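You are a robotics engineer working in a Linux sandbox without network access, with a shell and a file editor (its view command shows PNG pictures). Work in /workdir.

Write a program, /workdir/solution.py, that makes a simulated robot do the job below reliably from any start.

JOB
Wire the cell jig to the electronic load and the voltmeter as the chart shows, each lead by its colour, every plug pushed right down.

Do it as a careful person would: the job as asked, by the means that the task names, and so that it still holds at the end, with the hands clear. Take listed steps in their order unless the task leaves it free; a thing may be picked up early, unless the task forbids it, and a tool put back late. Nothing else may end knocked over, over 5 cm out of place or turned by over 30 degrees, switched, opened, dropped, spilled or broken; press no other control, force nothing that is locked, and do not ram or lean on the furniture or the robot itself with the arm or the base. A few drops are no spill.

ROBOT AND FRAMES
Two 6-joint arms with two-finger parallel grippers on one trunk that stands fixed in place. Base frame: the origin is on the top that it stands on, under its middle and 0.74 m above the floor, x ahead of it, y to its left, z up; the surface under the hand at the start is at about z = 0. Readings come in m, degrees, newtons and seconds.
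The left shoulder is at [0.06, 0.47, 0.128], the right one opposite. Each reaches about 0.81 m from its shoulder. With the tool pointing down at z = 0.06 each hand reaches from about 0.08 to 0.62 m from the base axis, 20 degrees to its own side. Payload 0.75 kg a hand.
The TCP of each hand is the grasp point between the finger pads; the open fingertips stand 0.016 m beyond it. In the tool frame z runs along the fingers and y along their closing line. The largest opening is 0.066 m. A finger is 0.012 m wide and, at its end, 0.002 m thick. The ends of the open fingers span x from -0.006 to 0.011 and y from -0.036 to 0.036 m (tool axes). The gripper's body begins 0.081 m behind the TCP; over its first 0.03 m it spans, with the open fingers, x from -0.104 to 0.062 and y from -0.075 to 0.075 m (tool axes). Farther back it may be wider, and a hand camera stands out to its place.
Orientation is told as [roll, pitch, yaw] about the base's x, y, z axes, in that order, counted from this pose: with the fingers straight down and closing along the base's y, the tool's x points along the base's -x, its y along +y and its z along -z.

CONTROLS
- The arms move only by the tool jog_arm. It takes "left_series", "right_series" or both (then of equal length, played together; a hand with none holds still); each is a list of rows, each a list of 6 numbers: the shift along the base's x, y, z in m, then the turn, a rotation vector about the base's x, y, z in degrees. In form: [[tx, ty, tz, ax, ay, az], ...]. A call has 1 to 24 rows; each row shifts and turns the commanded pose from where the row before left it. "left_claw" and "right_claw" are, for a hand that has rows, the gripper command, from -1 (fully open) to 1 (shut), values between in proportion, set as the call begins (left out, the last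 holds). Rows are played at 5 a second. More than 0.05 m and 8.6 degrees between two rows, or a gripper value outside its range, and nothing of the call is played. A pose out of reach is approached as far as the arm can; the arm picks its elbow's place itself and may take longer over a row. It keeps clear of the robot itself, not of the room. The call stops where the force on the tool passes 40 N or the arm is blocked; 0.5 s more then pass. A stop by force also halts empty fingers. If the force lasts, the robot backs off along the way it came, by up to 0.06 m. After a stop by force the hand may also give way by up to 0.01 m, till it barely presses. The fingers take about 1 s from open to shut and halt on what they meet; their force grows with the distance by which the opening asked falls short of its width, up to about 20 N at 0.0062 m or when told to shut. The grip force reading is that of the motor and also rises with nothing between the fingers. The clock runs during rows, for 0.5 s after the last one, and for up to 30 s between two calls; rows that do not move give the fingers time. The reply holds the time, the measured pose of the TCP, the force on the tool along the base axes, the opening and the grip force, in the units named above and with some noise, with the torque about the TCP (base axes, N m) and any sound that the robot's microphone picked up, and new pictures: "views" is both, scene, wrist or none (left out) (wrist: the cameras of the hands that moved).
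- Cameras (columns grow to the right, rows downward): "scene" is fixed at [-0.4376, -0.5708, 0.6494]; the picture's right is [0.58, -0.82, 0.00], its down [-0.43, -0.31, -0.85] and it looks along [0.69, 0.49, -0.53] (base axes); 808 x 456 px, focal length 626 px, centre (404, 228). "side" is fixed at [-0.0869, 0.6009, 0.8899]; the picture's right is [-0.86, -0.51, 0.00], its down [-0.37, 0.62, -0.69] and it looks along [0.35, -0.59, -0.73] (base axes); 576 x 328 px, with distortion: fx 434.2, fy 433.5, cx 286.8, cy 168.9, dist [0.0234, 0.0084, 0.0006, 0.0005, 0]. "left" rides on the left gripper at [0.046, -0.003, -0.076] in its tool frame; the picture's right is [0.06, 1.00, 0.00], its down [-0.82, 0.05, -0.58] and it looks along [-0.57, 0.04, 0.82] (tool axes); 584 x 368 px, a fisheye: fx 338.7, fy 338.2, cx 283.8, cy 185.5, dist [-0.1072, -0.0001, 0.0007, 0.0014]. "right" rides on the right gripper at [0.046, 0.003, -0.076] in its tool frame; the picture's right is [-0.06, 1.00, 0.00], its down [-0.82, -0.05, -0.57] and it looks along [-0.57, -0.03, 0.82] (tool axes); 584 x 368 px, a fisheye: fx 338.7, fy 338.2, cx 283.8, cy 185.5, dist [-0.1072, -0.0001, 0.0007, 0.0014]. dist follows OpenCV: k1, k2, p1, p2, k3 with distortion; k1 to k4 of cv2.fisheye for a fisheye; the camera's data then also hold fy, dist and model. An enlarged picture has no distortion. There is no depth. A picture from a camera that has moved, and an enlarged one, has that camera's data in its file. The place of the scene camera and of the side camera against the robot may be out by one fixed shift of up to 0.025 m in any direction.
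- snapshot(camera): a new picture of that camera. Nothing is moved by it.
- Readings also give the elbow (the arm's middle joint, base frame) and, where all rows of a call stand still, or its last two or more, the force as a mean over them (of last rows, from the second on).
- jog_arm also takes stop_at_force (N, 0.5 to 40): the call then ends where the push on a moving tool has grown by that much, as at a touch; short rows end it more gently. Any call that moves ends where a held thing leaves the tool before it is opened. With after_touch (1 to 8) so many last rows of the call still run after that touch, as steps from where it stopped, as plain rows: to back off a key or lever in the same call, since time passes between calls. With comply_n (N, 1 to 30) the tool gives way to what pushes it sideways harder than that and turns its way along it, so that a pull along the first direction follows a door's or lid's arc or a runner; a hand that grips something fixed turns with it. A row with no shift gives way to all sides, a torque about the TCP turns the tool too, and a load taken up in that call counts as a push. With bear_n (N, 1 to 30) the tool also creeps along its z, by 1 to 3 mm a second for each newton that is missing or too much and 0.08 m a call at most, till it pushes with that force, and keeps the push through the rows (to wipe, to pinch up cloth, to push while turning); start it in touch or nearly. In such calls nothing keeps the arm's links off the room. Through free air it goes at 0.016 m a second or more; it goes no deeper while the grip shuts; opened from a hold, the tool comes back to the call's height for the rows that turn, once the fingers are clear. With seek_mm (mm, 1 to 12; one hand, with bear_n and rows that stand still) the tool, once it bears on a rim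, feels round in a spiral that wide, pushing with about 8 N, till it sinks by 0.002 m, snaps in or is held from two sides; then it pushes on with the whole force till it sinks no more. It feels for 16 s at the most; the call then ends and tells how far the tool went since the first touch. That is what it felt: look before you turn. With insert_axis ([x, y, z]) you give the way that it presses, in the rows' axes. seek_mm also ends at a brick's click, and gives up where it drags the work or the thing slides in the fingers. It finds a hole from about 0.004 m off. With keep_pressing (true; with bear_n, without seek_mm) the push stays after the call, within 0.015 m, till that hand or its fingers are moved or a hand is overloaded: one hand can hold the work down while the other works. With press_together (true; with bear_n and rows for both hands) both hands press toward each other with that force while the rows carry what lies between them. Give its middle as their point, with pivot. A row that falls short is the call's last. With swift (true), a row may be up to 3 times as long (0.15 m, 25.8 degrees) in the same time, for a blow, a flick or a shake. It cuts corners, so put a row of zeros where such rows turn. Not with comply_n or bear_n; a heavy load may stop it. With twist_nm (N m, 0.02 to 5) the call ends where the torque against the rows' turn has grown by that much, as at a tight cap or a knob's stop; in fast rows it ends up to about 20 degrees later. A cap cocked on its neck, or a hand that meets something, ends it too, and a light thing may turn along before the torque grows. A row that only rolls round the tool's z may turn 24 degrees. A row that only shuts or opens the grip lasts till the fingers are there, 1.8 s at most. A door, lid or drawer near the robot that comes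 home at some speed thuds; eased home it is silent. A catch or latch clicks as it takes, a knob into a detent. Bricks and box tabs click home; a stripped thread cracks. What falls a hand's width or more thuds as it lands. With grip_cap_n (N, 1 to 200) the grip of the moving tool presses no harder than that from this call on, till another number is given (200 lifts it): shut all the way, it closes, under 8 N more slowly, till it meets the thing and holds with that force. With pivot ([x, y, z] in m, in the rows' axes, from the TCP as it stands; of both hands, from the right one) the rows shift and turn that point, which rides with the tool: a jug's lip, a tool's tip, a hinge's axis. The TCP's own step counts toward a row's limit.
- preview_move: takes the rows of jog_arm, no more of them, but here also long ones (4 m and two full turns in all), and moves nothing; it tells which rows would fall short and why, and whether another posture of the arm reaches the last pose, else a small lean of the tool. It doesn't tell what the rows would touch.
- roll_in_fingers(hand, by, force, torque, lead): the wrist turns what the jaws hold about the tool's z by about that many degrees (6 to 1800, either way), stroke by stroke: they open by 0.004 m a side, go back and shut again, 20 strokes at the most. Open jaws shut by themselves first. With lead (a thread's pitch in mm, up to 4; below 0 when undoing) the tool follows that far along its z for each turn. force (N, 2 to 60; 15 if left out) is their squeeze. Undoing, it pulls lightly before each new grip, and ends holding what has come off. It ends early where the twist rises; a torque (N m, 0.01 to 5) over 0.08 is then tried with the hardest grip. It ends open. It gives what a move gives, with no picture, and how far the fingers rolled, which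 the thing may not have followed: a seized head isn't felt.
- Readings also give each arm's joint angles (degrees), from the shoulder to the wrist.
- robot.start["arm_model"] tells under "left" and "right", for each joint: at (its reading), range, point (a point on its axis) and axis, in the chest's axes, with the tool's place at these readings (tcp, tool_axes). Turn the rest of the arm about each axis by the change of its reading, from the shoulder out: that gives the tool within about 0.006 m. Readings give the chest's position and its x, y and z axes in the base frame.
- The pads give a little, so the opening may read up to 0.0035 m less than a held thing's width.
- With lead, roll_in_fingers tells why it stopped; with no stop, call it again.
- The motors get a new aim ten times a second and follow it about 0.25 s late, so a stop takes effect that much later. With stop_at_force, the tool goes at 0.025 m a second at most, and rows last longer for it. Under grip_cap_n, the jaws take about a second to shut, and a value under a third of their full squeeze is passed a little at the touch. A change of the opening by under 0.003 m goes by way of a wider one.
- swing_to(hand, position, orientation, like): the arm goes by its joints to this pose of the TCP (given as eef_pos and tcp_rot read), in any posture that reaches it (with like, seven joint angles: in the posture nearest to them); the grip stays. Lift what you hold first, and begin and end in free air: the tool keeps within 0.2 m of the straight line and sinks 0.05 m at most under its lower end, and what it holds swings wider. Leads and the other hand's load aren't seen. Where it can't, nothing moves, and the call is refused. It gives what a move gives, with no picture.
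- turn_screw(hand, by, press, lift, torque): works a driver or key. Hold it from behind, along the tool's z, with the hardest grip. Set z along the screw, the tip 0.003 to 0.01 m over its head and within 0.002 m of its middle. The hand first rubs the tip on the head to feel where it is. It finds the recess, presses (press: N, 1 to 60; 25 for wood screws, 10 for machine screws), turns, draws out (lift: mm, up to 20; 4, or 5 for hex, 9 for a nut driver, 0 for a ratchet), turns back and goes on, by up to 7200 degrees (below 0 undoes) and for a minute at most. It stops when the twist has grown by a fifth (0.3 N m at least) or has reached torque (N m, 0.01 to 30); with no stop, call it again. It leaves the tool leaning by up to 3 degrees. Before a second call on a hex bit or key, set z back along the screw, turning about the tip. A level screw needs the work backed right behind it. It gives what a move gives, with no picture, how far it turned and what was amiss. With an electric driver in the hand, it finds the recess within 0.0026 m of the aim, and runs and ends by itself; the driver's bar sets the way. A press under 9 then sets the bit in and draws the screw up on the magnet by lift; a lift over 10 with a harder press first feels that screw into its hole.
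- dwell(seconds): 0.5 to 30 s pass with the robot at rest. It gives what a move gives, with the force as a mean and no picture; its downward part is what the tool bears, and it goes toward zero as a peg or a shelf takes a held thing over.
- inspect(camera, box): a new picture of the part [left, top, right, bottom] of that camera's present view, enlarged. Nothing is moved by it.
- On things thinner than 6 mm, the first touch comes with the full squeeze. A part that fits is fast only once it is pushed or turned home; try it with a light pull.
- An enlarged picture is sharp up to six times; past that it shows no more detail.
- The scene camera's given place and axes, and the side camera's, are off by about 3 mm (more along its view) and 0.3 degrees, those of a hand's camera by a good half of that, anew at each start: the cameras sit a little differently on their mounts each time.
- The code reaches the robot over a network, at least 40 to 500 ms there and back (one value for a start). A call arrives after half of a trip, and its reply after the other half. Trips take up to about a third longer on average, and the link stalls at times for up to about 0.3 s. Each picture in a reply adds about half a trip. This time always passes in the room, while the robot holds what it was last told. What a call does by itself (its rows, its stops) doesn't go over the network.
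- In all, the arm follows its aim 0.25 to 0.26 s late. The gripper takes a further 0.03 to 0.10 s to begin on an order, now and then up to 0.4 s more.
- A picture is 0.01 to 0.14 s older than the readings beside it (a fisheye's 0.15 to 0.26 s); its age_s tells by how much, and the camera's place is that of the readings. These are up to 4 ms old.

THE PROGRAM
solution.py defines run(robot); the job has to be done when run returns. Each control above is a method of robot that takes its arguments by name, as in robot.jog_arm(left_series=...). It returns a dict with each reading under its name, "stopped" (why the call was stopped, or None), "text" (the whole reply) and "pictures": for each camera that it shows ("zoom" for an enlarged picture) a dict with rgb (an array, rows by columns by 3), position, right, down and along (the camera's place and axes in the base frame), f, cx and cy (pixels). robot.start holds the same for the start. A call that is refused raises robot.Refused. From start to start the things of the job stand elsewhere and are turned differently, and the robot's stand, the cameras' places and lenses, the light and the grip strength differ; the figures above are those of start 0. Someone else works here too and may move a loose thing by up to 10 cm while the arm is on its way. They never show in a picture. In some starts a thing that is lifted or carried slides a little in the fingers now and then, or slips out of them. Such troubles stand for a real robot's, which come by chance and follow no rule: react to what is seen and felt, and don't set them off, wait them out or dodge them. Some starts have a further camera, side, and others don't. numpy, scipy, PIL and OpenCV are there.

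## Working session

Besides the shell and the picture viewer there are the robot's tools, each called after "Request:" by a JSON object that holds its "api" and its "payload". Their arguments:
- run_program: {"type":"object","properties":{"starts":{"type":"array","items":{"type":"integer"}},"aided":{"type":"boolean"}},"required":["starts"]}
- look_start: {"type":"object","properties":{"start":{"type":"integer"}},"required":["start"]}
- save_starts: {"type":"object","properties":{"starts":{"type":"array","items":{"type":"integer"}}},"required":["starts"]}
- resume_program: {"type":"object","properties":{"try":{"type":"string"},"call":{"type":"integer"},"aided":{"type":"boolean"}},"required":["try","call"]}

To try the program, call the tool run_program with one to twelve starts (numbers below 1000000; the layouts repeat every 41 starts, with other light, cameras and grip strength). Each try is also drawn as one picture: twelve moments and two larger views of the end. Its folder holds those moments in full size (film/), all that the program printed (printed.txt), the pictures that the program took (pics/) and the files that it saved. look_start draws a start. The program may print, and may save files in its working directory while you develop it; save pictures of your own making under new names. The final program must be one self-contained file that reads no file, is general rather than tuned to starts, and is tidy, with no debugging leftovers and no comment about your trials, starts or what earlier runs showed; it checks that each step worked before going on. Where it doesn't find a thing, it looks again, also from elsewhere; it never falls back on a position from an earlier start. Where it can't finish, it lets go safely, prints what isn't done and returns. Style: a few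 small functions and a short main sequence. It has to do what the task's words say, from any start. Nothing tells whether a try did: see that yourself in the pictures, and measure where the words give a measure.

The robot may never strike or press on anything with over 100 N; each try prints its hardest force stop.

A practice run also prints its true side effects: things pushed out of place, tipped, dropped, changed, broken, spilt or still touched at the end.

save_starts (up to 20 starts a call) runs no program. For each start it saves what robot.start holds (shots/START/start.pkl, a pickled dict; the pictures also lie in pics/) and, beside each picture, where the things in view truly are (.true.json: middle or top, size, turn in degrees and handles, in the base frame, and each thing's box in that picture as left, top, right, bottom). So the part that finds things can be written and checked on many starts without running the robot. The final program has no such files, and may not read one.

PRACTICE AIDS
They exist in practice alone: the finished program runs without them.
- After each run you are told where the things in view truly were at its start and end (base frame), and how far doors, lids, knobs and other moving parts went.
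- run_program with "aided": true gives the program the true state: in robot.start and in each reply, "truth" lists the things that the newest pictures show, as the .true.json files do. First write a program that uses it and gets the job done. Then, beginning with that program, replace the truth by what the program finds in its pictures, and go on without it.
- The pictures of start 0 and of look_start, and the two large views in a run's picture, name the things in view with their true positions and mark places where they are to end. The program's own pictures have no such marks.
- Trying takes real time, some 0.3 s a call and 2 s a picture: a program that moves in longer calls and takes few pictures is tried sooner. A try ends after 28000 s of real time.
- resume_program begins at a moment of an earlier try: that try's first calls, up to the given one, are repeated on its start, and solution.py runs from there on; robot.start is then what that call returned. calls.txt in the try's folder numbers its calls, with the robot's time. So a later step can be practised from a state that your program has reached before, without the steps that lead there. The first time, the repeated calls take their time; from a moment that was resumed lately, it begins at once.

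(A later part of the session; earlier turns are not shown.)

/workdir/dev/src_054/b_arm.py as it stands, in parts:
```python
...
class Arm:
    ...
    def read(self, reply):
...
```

View /workdir/dev/out/sheet.png

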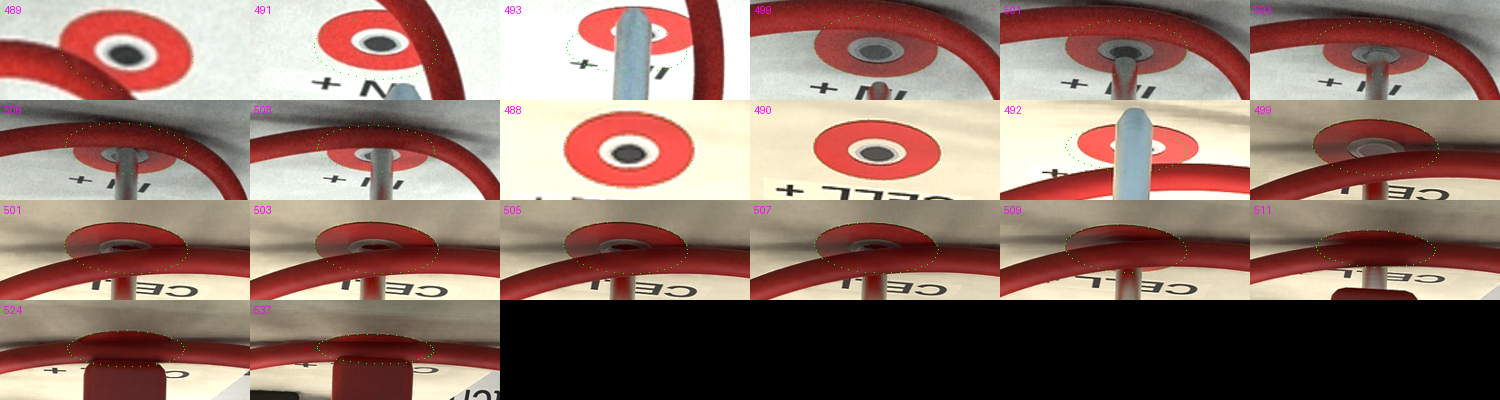

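```bash
cd /workdir && wc -l src/* && grep -n "^def \|^class \|    def " src/f_work.py
```

```text
  100 src/a_head.py
  155 src/b_arm.py
  263 src/c_sight.py
  242 src/d_bench.py
  160 src/e_plan.py
  444 src/f_work.py
   44 src/z_dev.py
 1408 total
11:def holding(arm):
15:def sight_lying(view, colour, plug, span, least=0.45):
22:def sight_held(arm, view, colour, grip, settled=False):
48:def choose_grip(bench, arm, plug):
55:def hover(bench, arm, colour, plug, style):
68:def lower(arm, goal):
78:def close_in(arm, colour, plug, style):
101:def take_plug(arm, colour, plug, style):
113:def take_cable(bench, arm, colour, end):
138:def pick_up(bench, arm, colour, end):
153:def show_grip(grip): return "q%.2f tip" % getattr(grip, "q", 0) + mm(grip.to_base(FINGERTIP * UP)) + " " + angles(Pose(0, grip.R @ tool_axes(180, 126).T))  #dev
154:def lay_down(bench, arm, socket, grip):
164:class Insertion:
167:    def __init__(self, bench, arm, socket, grip, azimuth):
173:    def workable(self):
178:    def tip(self):
183:    def gap(self):
188:    def entered(self):
191:    def goal(self, height, back=0.0):
194:    def glide(self, height, short=0.0):
199:    def survey(self, span, box=HELD, least=0.7):
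209:    def measure(self, span=0.0):
215:    def tell(self):  #dev
219:    def advance(self, pose):
224:    def find_ring(self):
234:    def line_up(self):
249:    def enter(self):
264:    def ease(self):
269:    def push(self):
282:    def is_home(self):
290:    def regrip(self):
301:    def pull_out(self):
315:    def set_in(self):
327:    def seat(self):
345:    def leave(self):
351:def plan_insertion(bench, arm, socket, grip):
362:def plug_in(bench, colour):
390:def count_crossings(bench, colours):
401:def working_order(bench):
413:def attempt(step, *arguments):
424:def connect(bench, colour):
433:def run(robot):
```

```bash
cd /workdir && awk '/^class Insertion/,0' src/f_work.py
```

```text
class Insertion:
    """Steers a held plug into a socket by the hand camera."""

    def __init__(self, bench, arm, socket, grip, azimuth):
        self.bench, self.arm, self.socket, self.grip, self.azimuth = bench, arm, socket, grip, azimuth
        self.ring, self.snapped = level(socket.place), False
        self.trail = np.zeros(3)  # from the aim to the tool, when it goes down freely

    @property
    def workable(self):
        """Whether the plug is held, and so that the camera will look down on the ring."""
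        return holding(self.arm) and TIP - self.grip.to_base(CAMERA)[0] > 0.025

    @property
    def tip(self):
        """The place of the pin's tip in the frame of the ring."""
        return self.ring.to_local((self.arm.pose @ self.grip.inverse()).to_base([TIP, 0, 0]))

    @property
    def gap(self):
        """How high the plug's body stands over the box."""
        return self.tip[2] + PIN_LENGTH

    @property
    def entered(self):
        return self.snapped or holding(self.arm) and self.tip[2] < -0.0035 and np.hypot(*self.tip[:2]) < 0.008

    def goal(self, height, back=0.0):
        return upright(self.ring, self.azimuth, height, back) @ self.grip

    def glide(self, height, short=0.0):
        """The pose at that height in which the camera sees the tip so far short of the hole."""
        down, _, back = unit([TIP, 0, 0] - self.grip.to_base(CAMERA))
        return self.goal(height, short - height * back / max(down, 0.28))

    def survey(self, span, box=HELD, least=0.7):
        """Look at plug and ring."""
        view = self.arm.look(box)
        self.grip = sight_held(self.arm, view, self.socket.colour, self.grip)
        self.ring = track(view, RingShape, self.socket.colour, self.ring, span, least)
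        self.tell()  #dev
        if self.bench.is_partner(self.socket, self.ring.p):
            self.ring = level(self.socket.place)
            raise Setback(f"took another ring for that of {self.socket}")

    def measure(self, span=0.0):
        """Look at plug and ring from close by, taking their attitudes as known."""
        view = self.arm.look(HELD)
        self.grip = sight_held(self.arm, view, self.socket.colour, self.grip, settled=True)
        self.ring = track(view, RingShape, self.socket.colour, self.ring, span, least=0.3, slack=(8, 8, 8, 0.3, 0.3, 1))
        self.tell()  #dev
    def tell(self):  #dev
        plug = self.arm.pose @ self.grip.inverse(); A = upright(self.ring, self.azimuth, 0).R @ about("y", -90) @ about("z", 180)  #dev
        note("   ins q%.2f" % self.ring.q, "tip", mm(self.ring.R @ self.tip @ A), "tilt", np.degrees(plug.R[:, 0] @ A)[:2], "held", show_grip(self.grip), "F", self.arm.force, true_plug(self.socket.colour, plug.p))  #dev

    def advance(self, pose):
        if not self.workable:
            raise Setback(f"the {self.socket.colour} plug has slipped in the fingers")
        self.arm.steer(pose)

    def find_ring(self):
        """Carry the plug to where the ring comes into view; where it does not, tip the camera farther down."""
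        for nod, aside, least in ((0, 0, 0.7), (20, 0.03, 0.7), (35, -0.03, 0.5)):
            if self.workable:
                tipped = upright(self.ring, self.azimuth, 0.08, 0.06) @ Pose([0, aside, 0], about("y", -nod))
                bring(self.bench, self.arm, tipped @ self.grip if nod else self.glide(0.045, short=-0.025))
                with suppress(Setback):
                    return self.survey(0.1 if nod else 0.08, WIDE, least)
        raise Setback(f"could not line the plug up with {self.socket}")

    def line_up(self):
        """Bring the tip to just over the hole. A cable may lie before it and hide the ring, so the pin hops there."""
        for height, short in ((0.032, -0.016), (0.012, 0.016)):
            self.advance(self.glide(height, short))
            with suppress(Setback):
                self.survey(0.03)
        self.advance(self.goal(0.035, back=0.025))
        self.advance(self.goal(0.03))
        for height in (0.008, 0.004, 0.003, 0.003):
            self.advance(self.goal(height))
            self.trail = self.arm.pose.p - self.arm.aim.p
            self.measure(0.015)
            if np.hypot(*self.tip[:2]) < 0.002 and self.tip[2] < 0.006:
                return

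    def enter(self):
        """Lower the pin. Where it lands beside the hole, slide it there under a light push, or feel for it."""
        self.arm.steer(self.goal(-0.004), step=0.004)
        for _ in range(8):
            self.measure()
            if self.entered:
                return
            if self.tip[2] > 0.007 and self.arm.force[2] > 2 * TOUCH:
                raise Setback(f"something stands in the way to {self.socket}")
            sink = 0.005 if self.tip[2] < -0.0012 else np.clip(TOUCH - self.arm.force[2], -6, 6) / STIFFNESS
            self.arm.steer(self.goal(min(self.tip[2], 0.001) - sink), step=0.002)
        self.arm.seek(-self.ring.R[:, 2], force=10)
        self.snapped = "snap" in self.arm.heard
        self.measure()

    def ease(self):
        """Take the force off the plug, with the aim never so high that it would lift the box."""
        trail = np.r_[self.trail[:2], max(self.trail[2], -0.003)]
        self.arm.move(Pose(self.arm.pose.p - trail, self.arm.aim.R), step=0.008)

    def push(self):
        """Push until the plug has snapped in and will go no farther."""
        arm, start, down = self.arm, self.arm.pose, -self.ring.R[:, 2]
        enough = HARDEST_PUSH if self.snapped else 20
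        for _ in range(16):
            spare, way = HARDEST_PUSH - np.linalg.norm(arm.force), arm.pose.p - start.p
            if spare < 2 or self.snapped and arm.force[2] > enough or np.linalg.norm(np.cross(way, down)) > 0.004:
                break
            arm.steer(start.shifted((way @ down + min(0.004, spare / STIFFNESS)) * down), step=0.0025)
            self.snapped |= "snap" in arm.heard
        note("  pushed", arm.force, self.snapped)  #dev
        self.ease()

    def is_home(self):
        """Seen from so low, the ring may not show; its last place and the snap then have to do."""
        try:
            self.measure()
        except Setback:
            return self.snapped and self.gap < 0.0009
        return self.gap < 0.0005

    def regrip(self):
        """Let the standing plug right itself, and take it again by the upper half of its body."""
        plug = upright(self.ring, self.azimuth, self.tip[2])
        note("  retry: regrip")  #dev
        self.arm.grip(GRIP_OPENING)
        hold = self.grip.shifted([-0.003, 0, -0.002] - self.grip.to_base(FINGERTIP * UP))
        for _ in range(3):
            self.arm.steer(plug @ hold, step=0.004)
        self.arm.grip(0)
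        self.grip = plug.inverse() @ self.arm.pose

    def pull_out(self):
        """Draw the plug out, unless it holds so fast that the box comes along."""
        arm, start, up = self.arm, self.arm.pose, self.ring.R[:, 2]
        for _ in range(12):
            way = (arm.pose.p - start.p) @ up
            if way > (0.008 if self.snapped else PIN_LENGTH + 0.005) or np.linalg.norm(arm.force) > 28:
                break
            with suppress(Setback):
                arm.steer(start.shifted((way + 0.008) * up), step=0.004)
            self.snapped &= "pop" not in arm.heard
        self.ease()
        self.grip = sight_held(arm, arm.look(HELD), self.socket.colour, self.grip)
        note("  retry: pulled out", self.snapped); self.tell()  #dev

    def set_in(self):
        """Get the pin into the hole."""
        for _ in range(4):
            self.find_ring()
            with suppress(Setback):
                self.line_up()
                self.enter()
            if self.entered:
                return
            self.arm.move(self.arm.aim.shifted(0.025 * UP))
        raise Setback(f"the pin did not get into {self.socket}")

    def seat(self):
        """Push the plug right down, with a fresh grip if need be.

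        One that stops well short, or short twice, may have a cable caught under it, so it comes out again if it will.
        """
        for telling_gap in (0.0013, 0, np.inf, np.inf):
            with suppress(Setback):
                self.push()
                if self.is_home():
                    return
            self.regrip()
            if self.gap > telling_gap and self.socket.jams < 3:
                self.socket.jams += 1
                self.pull_out()
                if not self.entered:
                    break
        raise Setback(f"the plug did not go home in {self.socket}")

    def leave(self):
        self.arm.grip(GRIP_OPENING)
        self.arm.steer(self.goal(0.005, 0.025))
        self.arm.move(self.goal(0.06, 0.07), step=0.025)


def plan_insertion(bench, arm, socket, grip):
    """An insertion with the plug as it is held, or None where a new grip would serve much better."""
    grip = sight_held(arm, arm.look(HELD), socket.colour, grip)
    note("  held", show_grip(grip))  #dev
    cost, azimuth = best_approach(bench, arm, socket, grip)
    easiest = min(best_approach(bench, each, socket, Style().pose())[0] for each in bench.arms)
    note(" insert", socket, "cost %.1f az %d easiest %.1f" % (cost, azimuth, easiest))  #dev
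    insertion = Insertion(bench, arm, socket, grip, azimuth)
    return insertion if insertion.workable and cost < easiest + DETOUR else None


def plug_in(bench, colour):
    """Take one end of a lead to its socket, or at least to where it can be gripped for that."""
    check_boxes(bench)
    arm, end, socket = next_job(bench, colour)
    socket.box.doubtful = True
    grip = insertion = None
    try:
        grip = pick_up(bench, arm, colour, end)
        if holding(arm) and (insertion := plan_insertion(bench, arm, socket, grip)):
            bench.misses[arm, socket, round(insertion.azimuth / 30)] += 1
            insertion.set_in()
            insertion.seat()
            socket.home = True
            socket.box.doubtful = np.linalg.norm((insertion.ring.p - socket.place)[:2]) > 0.04
            bench.misses.clear()
            note("DONE", socket); note("lead", true_lead(colour), "ring off", mm(insertion.ring.p - socket.place))  #dev
    finally:
        if insertion and insertion.entered:
            socket.plugged = True
            insertion.leave()
        else:
            with suppress(Setback):
                if grip and arm.width > EMPTY:
                    lay_down(bench, arm, socket, grip)
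            arm.grip(GRIP_OPENING)
        rise(arm)


def count_crossings(bench, colours):
    """How often each lead is seen to pass under something, in a view from either side."""
    crossings, x = Counter(), 0.55 * bench.jig.pose.p[0]
    with suppress(Setback):
        for view in itertools.islice(overviews(bench, [(x, 0.12), (x, -0.16)]), 2):
            crossings.update(colour for colour in colours for end in loose_ends(bench, view, colour)
                             if is_crossed(view, colour, end.cable))
    note("crossings", dict(crossings))  #dev
    return crossings


def working_order(bench):
    """The leads in turn: a long reach across the jig before a plug stands in its way, but none from under another."""
    waiting = ["black", "blue"] + (["yellow", "red"] if bench.jig.pose.p[1] < 0 else ["red", "yellow"])
    crossings = Counter(waiting)
    while waiting:
        if crossings[waiting[0]] and len(waiting) > 1:
            crossings = count_crossings(bench, waiting)
        colour = min(waiting, key=lambda each: crossings[each])
        waiting.remove(colour)
        yield colour


def attempt(step, *arguments):
    """Run a step and tell whether it worked."""
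    try:
        step(*arguments)
        return True
    except Setback as setback:
        note("SETBACK", setback); return False  #dev
        print(f"Setback: {setback}.")
        return False


def connect(bench, colour):
    """Plug in what is still loose of one lead."""
    bench.fumbles.clear()
    for _ in range(8):
        if _STATE["setbacks"] >= 8: break  #dev
        if bench.free(colour):
            attempt(plug_in, bench, colour)


def run(robot):
    bench = Bench(robot)
    for arm in sorted(bench.arms, key=lambda arm: -abs(arm.pose.p[1])):
        attempt(park, arm)
    if any(attempt(find_boxes, bench, bench.boxes) for _ in range(3)):
        for colour in itertools.chain(working_order(bench), 2 * COLOURS):
            connect(bench, colour)
    for arm in bench.arms:
        attempt(park, arm)
    for socket in bench.sockets:
        if not socket.home:
            print(f"Not done: {socket} has no plug pushed right down.")
```

```bash
cd /workdir && sed -n 1,163p src/f_work.py; grep -n "def track" -A32 src/c_sight.py
```

```text
# ---------------------------------------------------------------- handling

GRIP_OPENING = 0.028
EMPTY = 0.0005  # shut fingers that read less hold not even a cable
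TOUCH = 8.5  # N: an upward force that is more than the joints' friction
HARDEST_PUSH = 33  # N
CAMERA = np.array([0.046, 0, -0.076])  # in the tool frame
PIN_LENGTH = TIP - BODY[0] / 2


def holding(arm):
    return 0.0105 < arm.width < 0.0145


def sight_lying(view, colour, plug, span, least=0.45):
    """Measure a plug on the bench. Its roll is left out: the fingers will square it."""
    plug = track(view, PlugShape, colour, level(plug.p, heading(plug.R[:, 0])), span, least)
    arm = _STATE["arm"]; note("   lying q%.2f" % plug.q, mm(plug.p), angles(plug), "fingertip at", mm(plug.to_local(arm.pose.to_base([0, 0, FINGERTIP]))), "F", arm.force, true_plug(colour, plug.p))  #dev
    return Pose(plug.p, about("z", heading(plug.R[:, 0])) @ about("y", -np.degrees(np.arcsin(plug.R[2, 0]))))


def sight_held(arm, view, colour, grip, settled=False):
    """Measure the plug in the fingers; gives the pose of the TCP in the plug's frame.

    Clutter behind the pin spoils the measure, so a settled grip is kept unless the plug has plainly slid.
    """
    if not holding(arm):
        raise Setback(f"the {colour} plug is not in the fingers")
    last = arm.pose @ grip.inverse()
    slack = (0.7, 1, 0.03, 0.1, 0.1, 1) if settled else (0.7, 2, 3, 0.1, 5, 2)
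    plug, agreement = fit(view, HeldShape, colour, last, slack)
    bar = agreement + (0.12 if settled else 0.03)
    lost = agreement < (0.22 if settled else 0.45)
    pitches, slides = (range(-40, 41, 8), (0, -0.008, 0.008)) if lost else ((0, -8, 8), [0])
    for pitch, slide in itertools.product(pitches, slides):
        slid, share = fit(view, HeldShape, colour, last @ Pose([slide, 0, 0], about("y", pitch)), (5, 2, 3, 0.1, 8, 2))
        if (score := share - abs(pitch) / 400 - 4 * abs(slide)) > bar:
            plug, agreement, bar = slid, share, score
    note_fit(view, HeldShape, plug, 0, agreement)  #dev
    if agreement < 0.12:
        raise Setback(f"the {colour} plug sits badly in the fingers")
    grip = plug.inverse() @ arm.pose  #dev
    grip.q = agreement  #dev
    return grip  #dev
    return plug.inverse() @ arm.pose


def choose_grip(bench, arm, plug):
    """The way to grip a lying plug, or None where the cable is the better hold: for want of room, or after fumbles."""
    cost, style = best_grip(bench, arm, plug)
    note(" pick", arm.name, "cost %.1f" % cost, style and tuple(style), mm(plug.p))  #dev
    return style if cost < 9 + sum(-2 if tried else 5 for _, tried in bench.fumbles) else None


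def hover(bench, arm, colour, plug, style):
    """Bring the hand over a lying plug; gives the plug as seen from there, and the way to grip it, if any."""
    bring(bench, arm, above(arm, plug @ style.pose(0.04), 0.065), opening=FULL_OPENING)
    view = arm.look(WIDE)
    seen = sight_lying(view, colour, plug, 0.06, least=0.54)
    place = np.r_[(seen.p - drift(bench, view, seen.p))[:2], np.clip(plug.p[2], seen.p[2] - 0.012, seen.p[2] + 0.012)]
    style = choose_grip(bench, arm, Pose(place, seen.R))
    if style and abs(arm.angles(seen @ style.pose()) - arm.joints).max() > 60:
        arm.move(above(arm, seen @ style.pose(0.04), 0.05))
        seen = sight_lying(arm.look(WIDE), colour, seen, 0.03)
    return seen, style


def lower(arm, goal):
    """Steer down to the goal. Tells whether the fingers have touched something, and takes the push off if so."""
    arm.steer(goal, step=min(0.009, 25 / arm.stiffness()))
    touched = arm.force[2] > TOUCH
    if touched:
        note("  touched", arm.force)  #dev
        arm.move(arm.aim.shifted((arm.force[2] - 3) / arm.stiffness() * UP))
    return touched


def close_in(arm, colour, plug, style):
    """Lower the fingers round a lying plug, measuring it at each stage. Gives by how much they miss their place.

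    A finger may land on another plug beside it, so the last steps are short and a touch draws the fingers in.
    """
    arm.steer(above(arm, plug @ style.pose(0.055)), opening=0.04)
    plug = sight_lying(arm.look(NEAR), colour, plug, 0.02)
    arm.grip(GRIP_OPENING)
    height = 0.018
    for stage in range(6):
        touched = lower(arm, plug @ style.pose(height))
        plug = sight_lying(arm.look(NEAR), colour, plug, 0.02)
        miss = plug.to_local(arm.pose.to_base(FINGERTIP * UP)) - style.pose().to_base(FINGERTIP * UP)
        if np.all(np.abs(miss) < ([0.006, 0.008, 0.006] if touched or stage >= 4 else [0.003, 0.005, 0.002])):
            return miss
        if touched:
            arm.steer(arm.pose.shifted(0.003 * UP), opening=min(GRIP_OPENING, 0.02 + 2 * abs(miss[1])))
            if miss[2] > height + 0.012:
                break
        height = max(0, min(miss[2], 0.009) - (HARDEST_PUSH - arm.force[2]) / arm.stiffness())
    raise Setback(f"the fingers did not get round the {colour} plug")


def take_plug(arm, colour, plug, style):
    """Grip a lying plug and lift it; gives the pose of the TCP in the plug's frame."""
    miss = close_in(arm, colour, plug, style)
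    arm.grip(0)
    note("  closed w %.1f miss" % (arm.width * 1000), mm(miss))  #dev
    if not holding(arm):
        raise Setback(f"no clean grip on the {colour} plug")
    clear = arm.aim.shifted(plug.R @ (style.pose(0.04).p - style.pose().p))
    arm.move(clear, above(arm, clear, 0.05), step=0.02)
    return Style(style.pitch, 180 * (style.yaw > 90)).pose().shifted(miss * [1, 0, 1])


def take_cable(bench, arm, colour, end):
    """Lift the end of a lead by its cable; gives the pose of the TCP in the plug's frame."""
    place, style = best_hold(bench, arm, end, end.cable)
    bring(bench, arm, above(arm, place @ style.pose(0.07)), opening=FULL_OPENING)
    view = arm.look(WIDE)
    starts = [place @ level([0.025, y, 0]) for y in np.linspace(-0.04, 0.04, 41)]
    cable = max((trace_cable(view, colour, start) for start in starts), key=len)
    note("  retry: cable", mm(place.p), tuple(style), len(cable))  #dev
    if len(cable) < 4:
        raise Setback(f"lost sight of the {colour} cable")
    shift = drift(bench, view, place.p) * [1, 1, 0]
    place = best_hold(bench, arm, end, [pose.shifted(-shift) for pose in cable[1:]], [style])[0].shifted(shift)
    arm.steer(above(arm, place @ style.pose(0.055)), opening=0.034)
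    for height in np.arange(0.03, -0.03, -min(0.006, 15 / arm.stiffness())):
        if lower(arm, place @ style.pose(height)):
            break
    arm.grip(0)
    note("  closed w %.1f at" % (arm.width * 1000), mm(place.p))  #dev
    if arm.width < EMPTY:
        bench.bad_holds.append(place.p - shift)
        raise Setback(f"no grip on the {colour} cable")
    arm.move(above(arm, arm.aim, 0.08), step=0.02)
    return style.pose().shifted([-np.linalg.norm(place.p - end.p), 0, 0])


def pick_up(bench, arm, colour, end):
    """Lift the end of a lead, by the plug if that can be; gives the pose of the TCP in the plug's frame."""
    plug, style = end, choose_grip(bench, arm, end)
    try:
        if style:
            plug, style = hover(bench, arm, colour, end, style)
        grip = take_plug(arm, colour, plug, style) if style else take_cable(bench, arm, colour, end)
    except Setback:
        bench.fumbles.append((arm, style))
        raise
    bench.fumbles.clear()
    bench.loose[colour] = [other for other in bench.loose[colour] if other is not end]
    return grip


def show_grip(grip): return "q%.2f tip" % getattr(grip, "q", 0) + mm(grip.to_base(FINGERTIP * UP)) + " " + angles(Pose(0, grip.R @ tool_axes(180, 126).T))  #dev
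def lay_down(bench, arm, socket, grip):
    """Lay the held plug on a free part of the bench."""
    spot = best_spot(bench, arm, socket, grip)
    note(" lay down at", mm(spot.p), angles(spot))  #dev
    rise(arm, 0.11)
    arm.move(above(arm, spot @ grip, 0.08), above(arm, spot @ grip, 0.025))
    lower(arm, (spot @ grip).shifted(0.003 * UP))
    bench.loose[socket.colour].append(spot)


224:def track(view, shape, colour, last, span, least, slack=None):
225-    """The present pose of a thing that was at `last`, give or take `span`."""
226-    guesses = [last]
227-    for height in (height for height in shape.heights if abs(height) < span):
228-        matches = match(view, shape, colour, last.shifted(height * UP), np.sqrt(span ** 2 - height ** 2))
229-        guesses += [guess for guess, _ in sorted(matches, key=lambda item: -item[1])[:4]]
230-    guesses += [last.shifted(view.eye.R @ step) for step in circle(0.007, 8 if span else 0)]
231-    pose, agreement = best_fit(view, shape, colour, guesses, slack or shape.slack)
232-    if pose is not None: note_fit(view, shape, pose, 0, agreement); pose.q = agreement  #dev
233-    note("    track", shape.name, colour, "%.2f" % agreement, *([mm(pose.p), angles(pose), "moved", mm(pose.p - last.p)] if pose else []), level=2)  #dev
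234-    if agreement < least:
235-        raise Setback(f"lost sight of the {colour} {shape.name}")
236-    return pose
237-
238-
239-def trace_cable(view, colour, start):
240-    """Poses along a cable, as far as it shows but for short gaps. It is followed from the start against its x axis."""
241-    bends = np.arange(-39, 40, 3)
242-    strips = np.array([[(-x, y, 0) for x in np.linspace(0.003, 0.03, 10)] for y in (-0.001, 0.001, -0.006, 0.006)])
243-    strips = np.array([strips.reshape(-1, 3) @ about("z", bend).T for bend in bends])
244-    course, seen = [start], 1
245-    while len(course) < min(45, seen + 5) and view.holds(view.pixel(course[-1].p)):
246-        tones = tone(view.sample(view.pixel(course[-1].to_base(strips))), colour).reshape(len(bends), 4, -1)
247-        contrast = (tones[:, :2].mean(axis=1) - tones[:, 2:].max(axis=1)).clip(0)
248-        best = np.argmax((np.sqrt(contrast).mean(axis=1) + 0.01) * np.cos(np.radians(bends)))
249-        shown = np.sum(contrast[best] > 0.12)
250-        course.append(course[-1] @ level([0, 0, 0], bends[best] * (shown > 1)) @ level([-0.008, 0, 0]))
251-        if shown > 5:
252-            seen = len(course)
253-    return course[1:seen]
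254-
255-
256-def is_crossed(view, colour, cable):
```

```bash
cd /workdir && ls runs | tail -30; ls runs/0[45]*/log2.txt | wc -l; f=$(ls runs/05*/log2.txt | head -1); grep -n "track ring\| ins \|pushed\|DONE" $f | head -30 | cut -c1-220; grep -n "plugged\|\.home" src/*.py
```

```text
050_start10252
051_start11277
051_start11282
051_start11283
051_start11284
051_start11285
051_start11286
051_start11287
051_start11288
051_start11289
051_start11292
051_start11303
051_start11307
052_start11284
053_start10259
053_start10265
053_start10288
053_start11284
054_start12309
054_start12315
054_start12316
054_start12318
054_start12319
054_start12320
054_start12321
054_start12322
054_start12323
054_start12324
054_start12325
054_start12338
36
src/d_bench.py:35:    plugged: bool = False
src/d_bench.py:73:        return [socket for socket in self.sockets if socket.colour == colour and not socket.plugged]
src/d_bench.py:81:        return [socket.place for socket in self.sockets if socket.colour == colour and socket.plugged]
src/d_bench.py:91:        return blocks + [Block(level(socket.place), [0, 0, 0.056], 0.009) for socket in self.sockets if socket.plugged]
src/d_bench.py:148:                if socket.box is box and not socket.plugged for place in rings[socket.colour]]
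src/d_bench.py:187:        if socket.box.doubtful and not socket.plugged:
src/d_bench.py:197:        if not socket.plugged and np.linalg.norm(socket.place - place) < 0.12:
src/d_bench.py:210:                     for socket in bench.sockets if socket.plugged and socket.colour == colour)
src/f_work.py:374:            socket.home = True
src/f_work.py:380:            socket.plugged = True
src/f_work.py:443:        if not socket.home:
```

```bash
cd /workdir && ls runs/0[45]*/log2.txt | tr '\n' ' '; f=runs/053_start10259; ls $f; grep -n "track ring\| ins \|pushed\|DONE" $f/log2.txt | head -24 | cut -c1-220; sed -n 175,242p src/d_bench.py
```

```text
runs/040_start5128/log2.txt runs/040_start5132/log2.txt runs/040_start5150/log2.txt runs/040_start5161/log2.txt runs/040_start5162/log2.txt runs/040_start5163/log2.txt runs/043_start7175/log2.txt runs/043_start7185/log2.txt runs/043_start7187/log2.txt runs/043_start7189/log2.txt runs/044_start2051/log2.txt runs/044_start3100/log2.txt runs/044_start5146/log2.txt runs/044_start5153/log2.txt runs/044_start7187/log2.txt runs/046_start2051/log2.txt runs/046_start4128/log2.txt runs/046_start5161/log2.txt runs/046_start7203/log2.txt runs/046_start8200/log2.txt runs/046_start8201/log2.txt runs/046_start8228/log2.txt runs/046_start8236/log2.txt runs/046_start8238/log2.txt runs/046_start9253/log2.txt runs/049_start10252/log2.txt runs/049_start10265/log2.txt runs/049_start10267/log2.txt runs/049_start10269/log2.txt runs/049_start10281/log2.txt runs/049_start10282/log2.txt runs/050_start10252/log2.txt runs/053_start10259/log2.txt runs/053_start10265/log2.txt runs/053_start10288/log2.txt runs/053_start11284/log2.txt calls.txt
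film
film.png
fits.jsonl
log.txt
log2.txt
moves.jsonl
pics
printed.txt
solution.py
36:  35   59.9     track ring yellow 0.98 [302.1 -185.7 42.9] ypr[0 -1.1 -1.1] moved [-5.0 7.3 2.9]
54:  47   73.7     track ring black 0.99 [306.6 -34.6 40.3] ypr[0 -3.1 -2.1] moved [-1.4 5.9 6.3]
55:  47   73.7    ins q0.99 tip [-67.4 -10.2 47.5] tilt [-5.6  1.9] held q0.59 tip[0.2 0.9 -3.3] ypr[-0 3.9 0.0] F [0.1 3.  3.7] TRUE [0.237, -0.049, 0.108] tilt 3
57:  49   75.2     track ring black 0.97 [304.3 -33.3 41.6] ypr[0 -3.4 -2.2] moved [-2.3 1.3 1.3]
58:  49   75.2    ins q0.97 tip [-58.6 -1.8 28.8] tilt [-0.3  0.2] held q0.48 tip[0.2 0.8 -3.3] ypr[-0 3.8 0.0] F [  0.1 -10.8   0.7] TRUE [0.243, -0.04, 0.09] tilt 3
60:  51   76.6     track ring black 0.82 [302.8 -33.6 40.9] ypr[0 -3.3 -2.4] moved [-1.5 -0.3 -0.7]
61:  51   76.6    ins q0.82 tip [-43.0 -1.1 12.5] tilt [ 0.2 -0.1] held q0.45 tip[0.2 0.8 -3.4] ypr[-0 3.9 0.0] F [ -1.7 -11.    1.6] TRUE [0.257, -0.04, 0.074] tilt 3
65:  55   80.7     track ring black 0.95 [302.2 -35.9 38.9] ypr[0 -3.3 -2.5] moved [-0.6 -2.3 -1.9]
66:  55   80.7    ins q0.95 tip [1.5 3.8 12.3] tilt [-0.3  0.2] held q0.51 tip[0.2 0.8 -3.4] ypr[-0 3.9 0.0] F [-0.5  2.   3.1] TRUE [0.302, -0.037, 0.074] tilt 3
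68:  57   81.9     track ring black 0.96 [301.4 -35.2 39.0] ypr[0 -3.2 -2.5] moved [-0.7 0.6 0.1]
69:  57   81.9    ins q0.96 tip [1.8 -1.3 4.4] tilt [0.2 0. ] held q0.50 tip[0.2 0.9 -3.4] ypr[-0 3.9 0.0] F [0.5 2.8 3.4] TRUE [0.301, -0.042, 0.067] tilt 3
71:  59   83.2     track ring black 0.90 [301.1 -35.0 39.0] ypr[0 -3.2 -2.5] moved [-0.3 0.2 0.0]
72:  59   83.2    ins q0.90 tip [-0.3 -0.8 1.0] tilt [ 0.2 -0.4] held q0.41 tip[0.2 0.8 -3.4] ypr[-0 3.9 0.0] F [-0.8 -8.4  2.1] TRUE [0.299, -0.041, 0.063] tilt 3
74:  61   84.7     track ring black 0.89 [301.0 -34.7 39.1] ypr[0 -3.2 -2.6] moved [-0.2 0.4 0.1]
75:  61   84.7    ins q0.89 tip [-0.8 0.2 -1.7] tilt [0.1 0. ] held q0.41 tip[0.2 0.8 -3.4] ypr[-0 3.9 0.0] F [-1.8 -2.2  5.1] TRUE [0.299, -0.041, 0.061] tilt 3
77:  63   86.3     track ring black 0.91 [300.9 -34.7 39.3] ypr[0 -3.2 -2.6] moved [-0.1 -0.0 0.2]
78:  63   86.3    ins q0.91 tip [-1.2 -0.0 -5.8] tilt [ 0.2 -0.6] held q0.42 tip[0.2 0.8 -3.4] ypr[-0 3.9 0.0] F [-4.3 -2.9  6.8] TRUE [0.298, -0.041, 0.057] tilt 3
86:  70   95.1   pushed [-6.9 -4.4 20.8] True
88:  72   96.5     track ring black 0.60 [300.5 -34.2 39.2] ypr[0 -3.2 -2.5] moved [-0.4 0.5 -0.1]
89:  72   96.5    ins q0.60 tip [0.8 -0.1 -17.1] tilt [-0.6 -1.7] held q0.28 tip[0.4 0.8 -3.4] ypr[-1 3.9 0.0] F [-1.3 -6.9  3.6] TRUE [0.3, -0.04, 0.046] tilt 2
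90:  72   96.5 DONE the black socket of the jig
107:  87  122.7     track ring red 0.98 [302.6 88.1 31.1] ypr[-0 -2.8 0.8] moved [-13.6 -3.2 -2.9]
156: 123  169.0     track ring black 0.99 [290.5 194.1 56.2] ypr[-0 -3.1 1.0] moved [-7.0 -32.5 10.2]
157: 123  169.0    ins q0.99 tip [-87.7 32.1 41.4] tilt [-3.1  0.7] held q0.60 tip[-0.9 1.2 -3.4] ypr[0 8.6 -0.0] F [-1.8 -9.6 -3. ] TRUE [0.197, 0.226, 0.114] tilt 1
    else:
        raise Setback(f"the {missing[0].name} is nowhere to be seen")
    for box in reversed(boxes):
        arm = bench.arms[int(box.pose.p[1] < 0)]
        bring(bench, arm, above(arm, Pose(box.pose.p - [0.05, 0, 0], tool_axes(0, 95)), 0.15))
        locate_boxes(bench, arm.look(WIDE), [box])


def check_boxes(bench):
    """Measure anew the boxes whose places are in doubt and that still have a free ring to go by."""
    boxes = []
    for socket in bench.sockets:
        if socket.box.doubtful and not socket.plugged:
            socket.box.doubtful = False
            boxes.append(socket.box)
    if boxes:
        find_boxes(bench, boxes)


def drift(bench, view, place):
    """How far off the boxes appear in this picture, going by a free ring near the place."""
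    for socket in sorted(bench.sockets, key=lambda socket: np.linalg.norm(socket.place - place)):
        if not socket.plugged and np.linalg.norm(socket.place - place) < 0.12:
            with suppress(Setback):
                return track(view, RingShape, socket.colour, level(socket.place), 0.05, least=0.7).p - socket.place
    return np.zeros(3)


def loose_ends(bench, view, colour):
    """The plugs of one colour that show in an overview and are not in a socket.

    Other parts resemble a plug, so what is seen on a box, or without a cable, has to be much clearer.
    """
    for plug, agreement in sightings(view, PlugShape, colour, level([0.22, view.eye.p[1], LYING]), 0.3):
        seated = any(np.linalg.norm(view.onto(plug.p, socket.place[2] + 0.015) - socket.place) < 0.035
                     for socket in bench.sockets if socket.plugged and socket.colour == colour)
        support = max(box.height * (box.block.distance(view.onto(plug.p, box.height)) < 0.001) for box in bench.boxes)
        plug = level(view.onto(plug.p, support + LYING), heading(plug.R[:, 0]))
        cable = trace_cable(view, colour, plug @ level([-BOOT_END, 0, 0]))
        clarity = agreement - 0.19 * (support > 0 or len(cable) < 4)
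        if not seated and clarity > 0.46:
            yield LooseEnd(plug.p, plug.R, cable or [plug @ level([-0.035, 0, 0])], clarity)


def distinct(ends):
    """One of each group of sightings that lie close together, the clearest first."""
    ends = sorted(ends, key=lambda end: -end.clarity)
    return [end for i, end in enumerate(ends) if all(np.linalg.norm(end.p - other.p) > 0.07 for other in ends[:i])]


def find_plugs(bench, colour):
    """Look for the loose plugs of one lead, longer where they are unclear, and note the others that come into view."""
    seen, likely = {each: [] for each in COLOURS}, [plug.p for plug in bench.loose[colour]]
    for count, view in enumerate(overviews(bench, likely)):
        before = len(seen[colour])
        for each in filter(bench.free, COLOURS):
            seen[each] = distinct([*seen[each], *loose_ends(bench, view, each)])
        if sum(end.clarity > 0.58 - 0.02 * count for end in seen[colour]) >= len(bench.free(colour)):
            break
        if before < len(seen[colour]) < len(bench.free(colour)) and not likely:
            likely.append(seen[colour][0].to_base([-0.42, 0, 0]))
    for each, plugs in seen.items():
        unseen = [old for old in bench.loose[each] if all(np.linalg.norm(old.p - new.p) > 0.12 for new in plugs)]
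        bench.loose[each] = (plugs + (unseen if each != colour else []))[:len(bench.free(each))]
    note("plugs", colour, count, *[mm(p.p) + " %.0f q%.2f" % (heading(p.R[:, 0]), p.clarity) for p in seen[colour]])  #dev
    return sorted(bench.loose[colour], key=lambda plug: -plug.p[1])
```

```bash
cd /workdir && cat > dev/jumps.py <<'EOF'
import re, glob, numpy as np
rows=[]
for f in sorted(glob.glob('runs/0[345]*/log2.txt')):
    L=open(f).read().split('\n')
    prev=None; last_track=None; pushed=False
    for i,l in enumerate(L):
        m=re.search(r'track ring (\w+) ([\d.]+) \[.*?\] ypr\[.*?\] moved \[(.*?)\]',l)
        if m: last_track=(m.group(1),float(m.group(2)),np.array(m.group(3).split(),float)); continue
        if 'pushed' in l: pushed=True
        if ' insert ' in l: prev=None; pushed=False
        m=re.search(r'^\s*(\d+).* ins q([\d.]+) tip \[(.*?)\]',l)
        if m and last_track:
            tip=np.array(m.group(3).split(),float)
            close=abs(tip[0])<20
            if close:
                kind='home' if pushed else ('first' if prev is None or not prev[0] else 'close')
                rows.append((kind,f.split('/')[1],int(m.group(1)),last_track[0],last_track[1],np.hypot(*last_track[2][:2]),last_track[2][2],prev[1] if prev else 0,tip))
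            prev=(close,last_track[1]); last_track=None; pushed=False
for kind in('first','close','home'):
    R=[r for r in rows if r[0]==kind]
    q=np.array([r[4] for r in R]); d=np.array([r[5] for r in R]); z=np.array([r[6] for r in R])
    print(kind,len(R),'q',np.percentile(q,[0,1,5,25,50]).round(2),'side',np.percentile(d,[50,90,97,99,100]).round(1),'z',np.percentile(z,[0,1,5,50,95,99,100]).round(1))
    for r in R:
        if (kind!='first' and (r[5]>3 or abs(r[6])>1.3) and r[4]<0.7) or (kind=='first' and r[4]<0.6): print('   ',r[1],r[2],r[3],'q%.2f prev %.2f side %.1f z %.1f'%(r[4],r[7],r[5],r[6]),r[8])
EOF
python dev/jumps.py | cut -c1-130 | head -120
```

```text
first 699 q [0.33 0.59 0.85 0.93 0.95] side [ 1.8  4.5  6.5 72.3 97.9] z [-6.5 -3.8 -2.4  0.   3.3  5.3 11.4]
    035_start4124 436 red q0.39 prev 0.75 side 5.9 z -4.2 [ 5.4 -6.7 12.9]
    037_start5145 226 blue q0.51 prev 0.00 side 88.8 z 1.4 [-1.3 61.6 84.4]
    039_start5132 797 blue q0.39 prev 0.63 side 12.1 z 0.7 [ -6.7 -11.9  16.1]
    039_start5150 312 blue q0.34 prev 0.70 side 2.8 z 0.5 [ 2.  10.4 15.5]
    039_start5150 330 blue q0.33 prev 0.72 side 3.9 z 0.7 [ 2.4 10.3 15.2]
    039_start5161 110 black q0.41 prev 0.99 side 5.6 z 11.4 [-1.2  4.3 -0.7]
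    039_start5161 230 blue q0.59 prev 0.71 side 4.6 z -0.2 [ 3.4 11.  14.4]
    046_start8201 344 red q0.50 prev 0.98 side 2.9 z 2.4 [-1.3  2.5  8. ]
close 3191 q [0.36 0.6  0.84 0.88 0.89] side [ 0.3  0.8  1.1  1.4 28. ] z [-3.6 -1.2 -0.5  0.   0.5  1.2  3.8]
    035_start4124 438 red q0.59 prev 0.39 side 3.4 z -2.2 [-3.3 -1.3  6.3]
home 696 q [0.31 0.4  0.51 0.57 0.6 ] side [0.6 1.2 2.5 4.9 9. ] z [-1.8 -0.7 -0.4  0.1  0.8  1.2  4.3]
    034_start3100 266 red q0.54 prev 0.88 side 2.2 z 1.4 [ -0.4  -0.3 -16.5]
    035_start4127 180 blue q0.63 prev 0.88 side 3.2 z 0.8 [ -1.3   0.1 -16.8]
    035_start4128 370 red q0.55 prev 0.87 side 4.8 z 0.3 [ -1.6  -0.3 -16.7]
    035_start4133 351 red q0.60 prev 0.88 side 4.0 z -0.0 [ -1.1  -0.1 -16.7]
    036_start5135 427 red q0.47 prev 0.80 side 3.5 z -0.1 [  3.    0.2 -17.7]
    037_start5145 372 yellow q0.38 prev 0.91 side 7.1 z 0.9 [  6.1  -0.1 -18. ]
    037_start5146 260 blue q0.65 prev 0.57 side 6.4 z 0.4 [  0.3  -0.3 -19.2]
    037_start5153 623 red q0.31 prev 0.88 side 5.1 z 2.2 [ -4.8   0.1 -15.7]
    037_start5153 641 red q0.56 prev 0.31 side 7.3 z -1.8 [ -1.   -0.4 -16.5]
    039_start5126 201 yellow q0.58 prev 0.87 side 0.4 z 1.4 [ -0.4  -0.1 -17. ]
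    039_start5146 185 blue q0.63 prev 0.90 side 4.4 z 0.7 [ -0.7   0.2 -16.7]
    043_start7187 199 blue q0.35 prev 0.87 side 9.0 z 4.3 [ -1.7   0.1 -16.6]
    043_start7187 296 yellow q0.46 prev 0.87 side 4.9 z 1.7 [ -1.1   0.2 -16.4]
    043_start7187 319 yellow q0.40 prev 0.46 side 6.8 z 0.4 [ -1.5   0.3 -16.5]
    044_start3100 111 blue q0.59 prev 0.64 side 5.8 z -0.8 [  0.2  -0.1 -17. ]
    044_start5153 139 blue q0.65 prev 0.65 side 3.5 z -0.1 [ -2.1   0.  -17. ]
    044_start7187 141 blue q0.66 prev 0.65 side 4.5 z -0.2 [ -0.8   0.3 -16.5]
```

```bash
cd /workdir && cat dev/t_ring.py | head -50; cat dev/sheet.py; ls runs/054_start12324/film; sed -n 436,450p runs/054_start12324/calls.txt | cut -c1-150
```

```text
import json,numpy as np,sys,glob,os,pickle,types
sys.path.insert(0,'/workdir')
from PIL import Image, ImageDraw
import solution as S
from solution import *
np.set_printoptions(precision=1,suppress=True)
def pic(f):
    d=json.load(open(f+'.json')); d['rgb']=np.array(Image.open(f+'.png').convert('RGB')); return d
out=[]
def replay(run,ns,place,spans):
    ring=level(place)
    for n,span in zip(ns,spans):
        v=View(pic(f'runs/{run}/pics/{n:03d}_zoom'))
        got=[]; bf=S.best_fit
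        S.best_fit=lambda *a:(got.append(bf(*a)),got[-1])[1]
        try:
            if span>=0.03: ring=track(v,RingShape,'red',ring,span,0.7)
            else: ring=MEASURE(v,ring,span)
        except Setback: pass
        S.best_fit=bf
        print(n,ring.p*1000,'q%.2f'%got[-1][1] if got else '',end='; ')
        q=v.pixel(ring.p); r=int(v.f*0.022/np.linalg.norm(v.eye.p-ring.p)); x0,y0=int(q[0]-r),int(q[1]-r)
        x=Image.fromarray((v.rgb*1.5).clip(0,255).astype(np.uint8)).crop((x0,y0,x0+2*r,y0+2*r)).resize((250,250),Image.BICUBIC)
        d=ImageDraw.Draw(x)
        for u in (v.pixel(ring.to_base(circle(RING_RADIUS,40)))+0.5-[x0,y0])*125/r: d.point(tuple(u),fill=(0,255,0))
        x=x.crop((0,75,250,175)); ImageDraw.Draw(x).text((4,4),str(n),fill=(255,0,255)); out.append(x)
    print()
MEASURE=lambda v,ring,span: track(v,RingShape,'red',ring,span,0.3,(8,8,8,.3,.3,1))
def both():
    replay('054_start12324',[489,491,493,499,501,503,506,508],[0.402,0.264,0.046],[.08,.03,.03,.015,.015,.015,0,0])
    replay('054_start12325',[488,490,492,499,501,503,505,507,509,511,524,537],[0.35,0.141,0.034],[.08,.03,.03,.015,.015,0,0,0,0,0,0,0])
if __name__=='__main__':
    both()
    im=Image.new('RGB',(1500,100*((len(out)+5)//6)))
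    for i,x in enumerate(out): im.paste(x,((i%6)*250,(i//6)*100))
    im.save('dev/out/sheet.png')
import sys, os, glob, json
from PIL import Image, ImageDraw
run,a,b=sys.argv[1],int(sys.argv[2]),int(sys.argv[3])
S=int(sys.argv[4]) if len(sys.argv)>4 else 300
fs=[f for f in sorted(glob.glob(f'runs/{run}/pics/*_zoom.png')) if a<=int(os.path.basename(f).split('_')[0])<=b]
cols=1500//S; rows=(len(fs)+cols-1)//cols
im=Image.new('RGB',(S*cols,S*rows))
for i,f in enumerate(fs):
    x=Image.open(f).convert('RGB'); x.thumbnail((S,S))
    ImageDraw.Draw(x).text((4,4),os.path.basename(f).split('_')[0],fill=(255,0,255))
    im.paste(x,((i%cols)*S,(i//cols)*S))
im.save('dev/out/sheet.png'); print(len(fs))
00_0s.png
01_37s.png
02_64s.png
03_102s.png
04_144s.png
05_200s.png
06_249s.png
07_347s.png
08_484s.png
09_633s.png
10_703s.png
11_781s.png
436 676.7 s jog_arm
437 677.0 s inspect
438 681.7 s jog_arm
439 682.0 s inspect
440 683.9 s jog_arm
441 684.3 s inspect
442 686.2 s jog_arm
443 686.5 s inspect
444 688.6 s jog_arm
445 690.1 s jog_arm
446 691.6 s jog_arm
447 692.0 s inspect
448 693.7 s jog_arm
449 694.1 s inspect
450 696.2 s jog_arm
```

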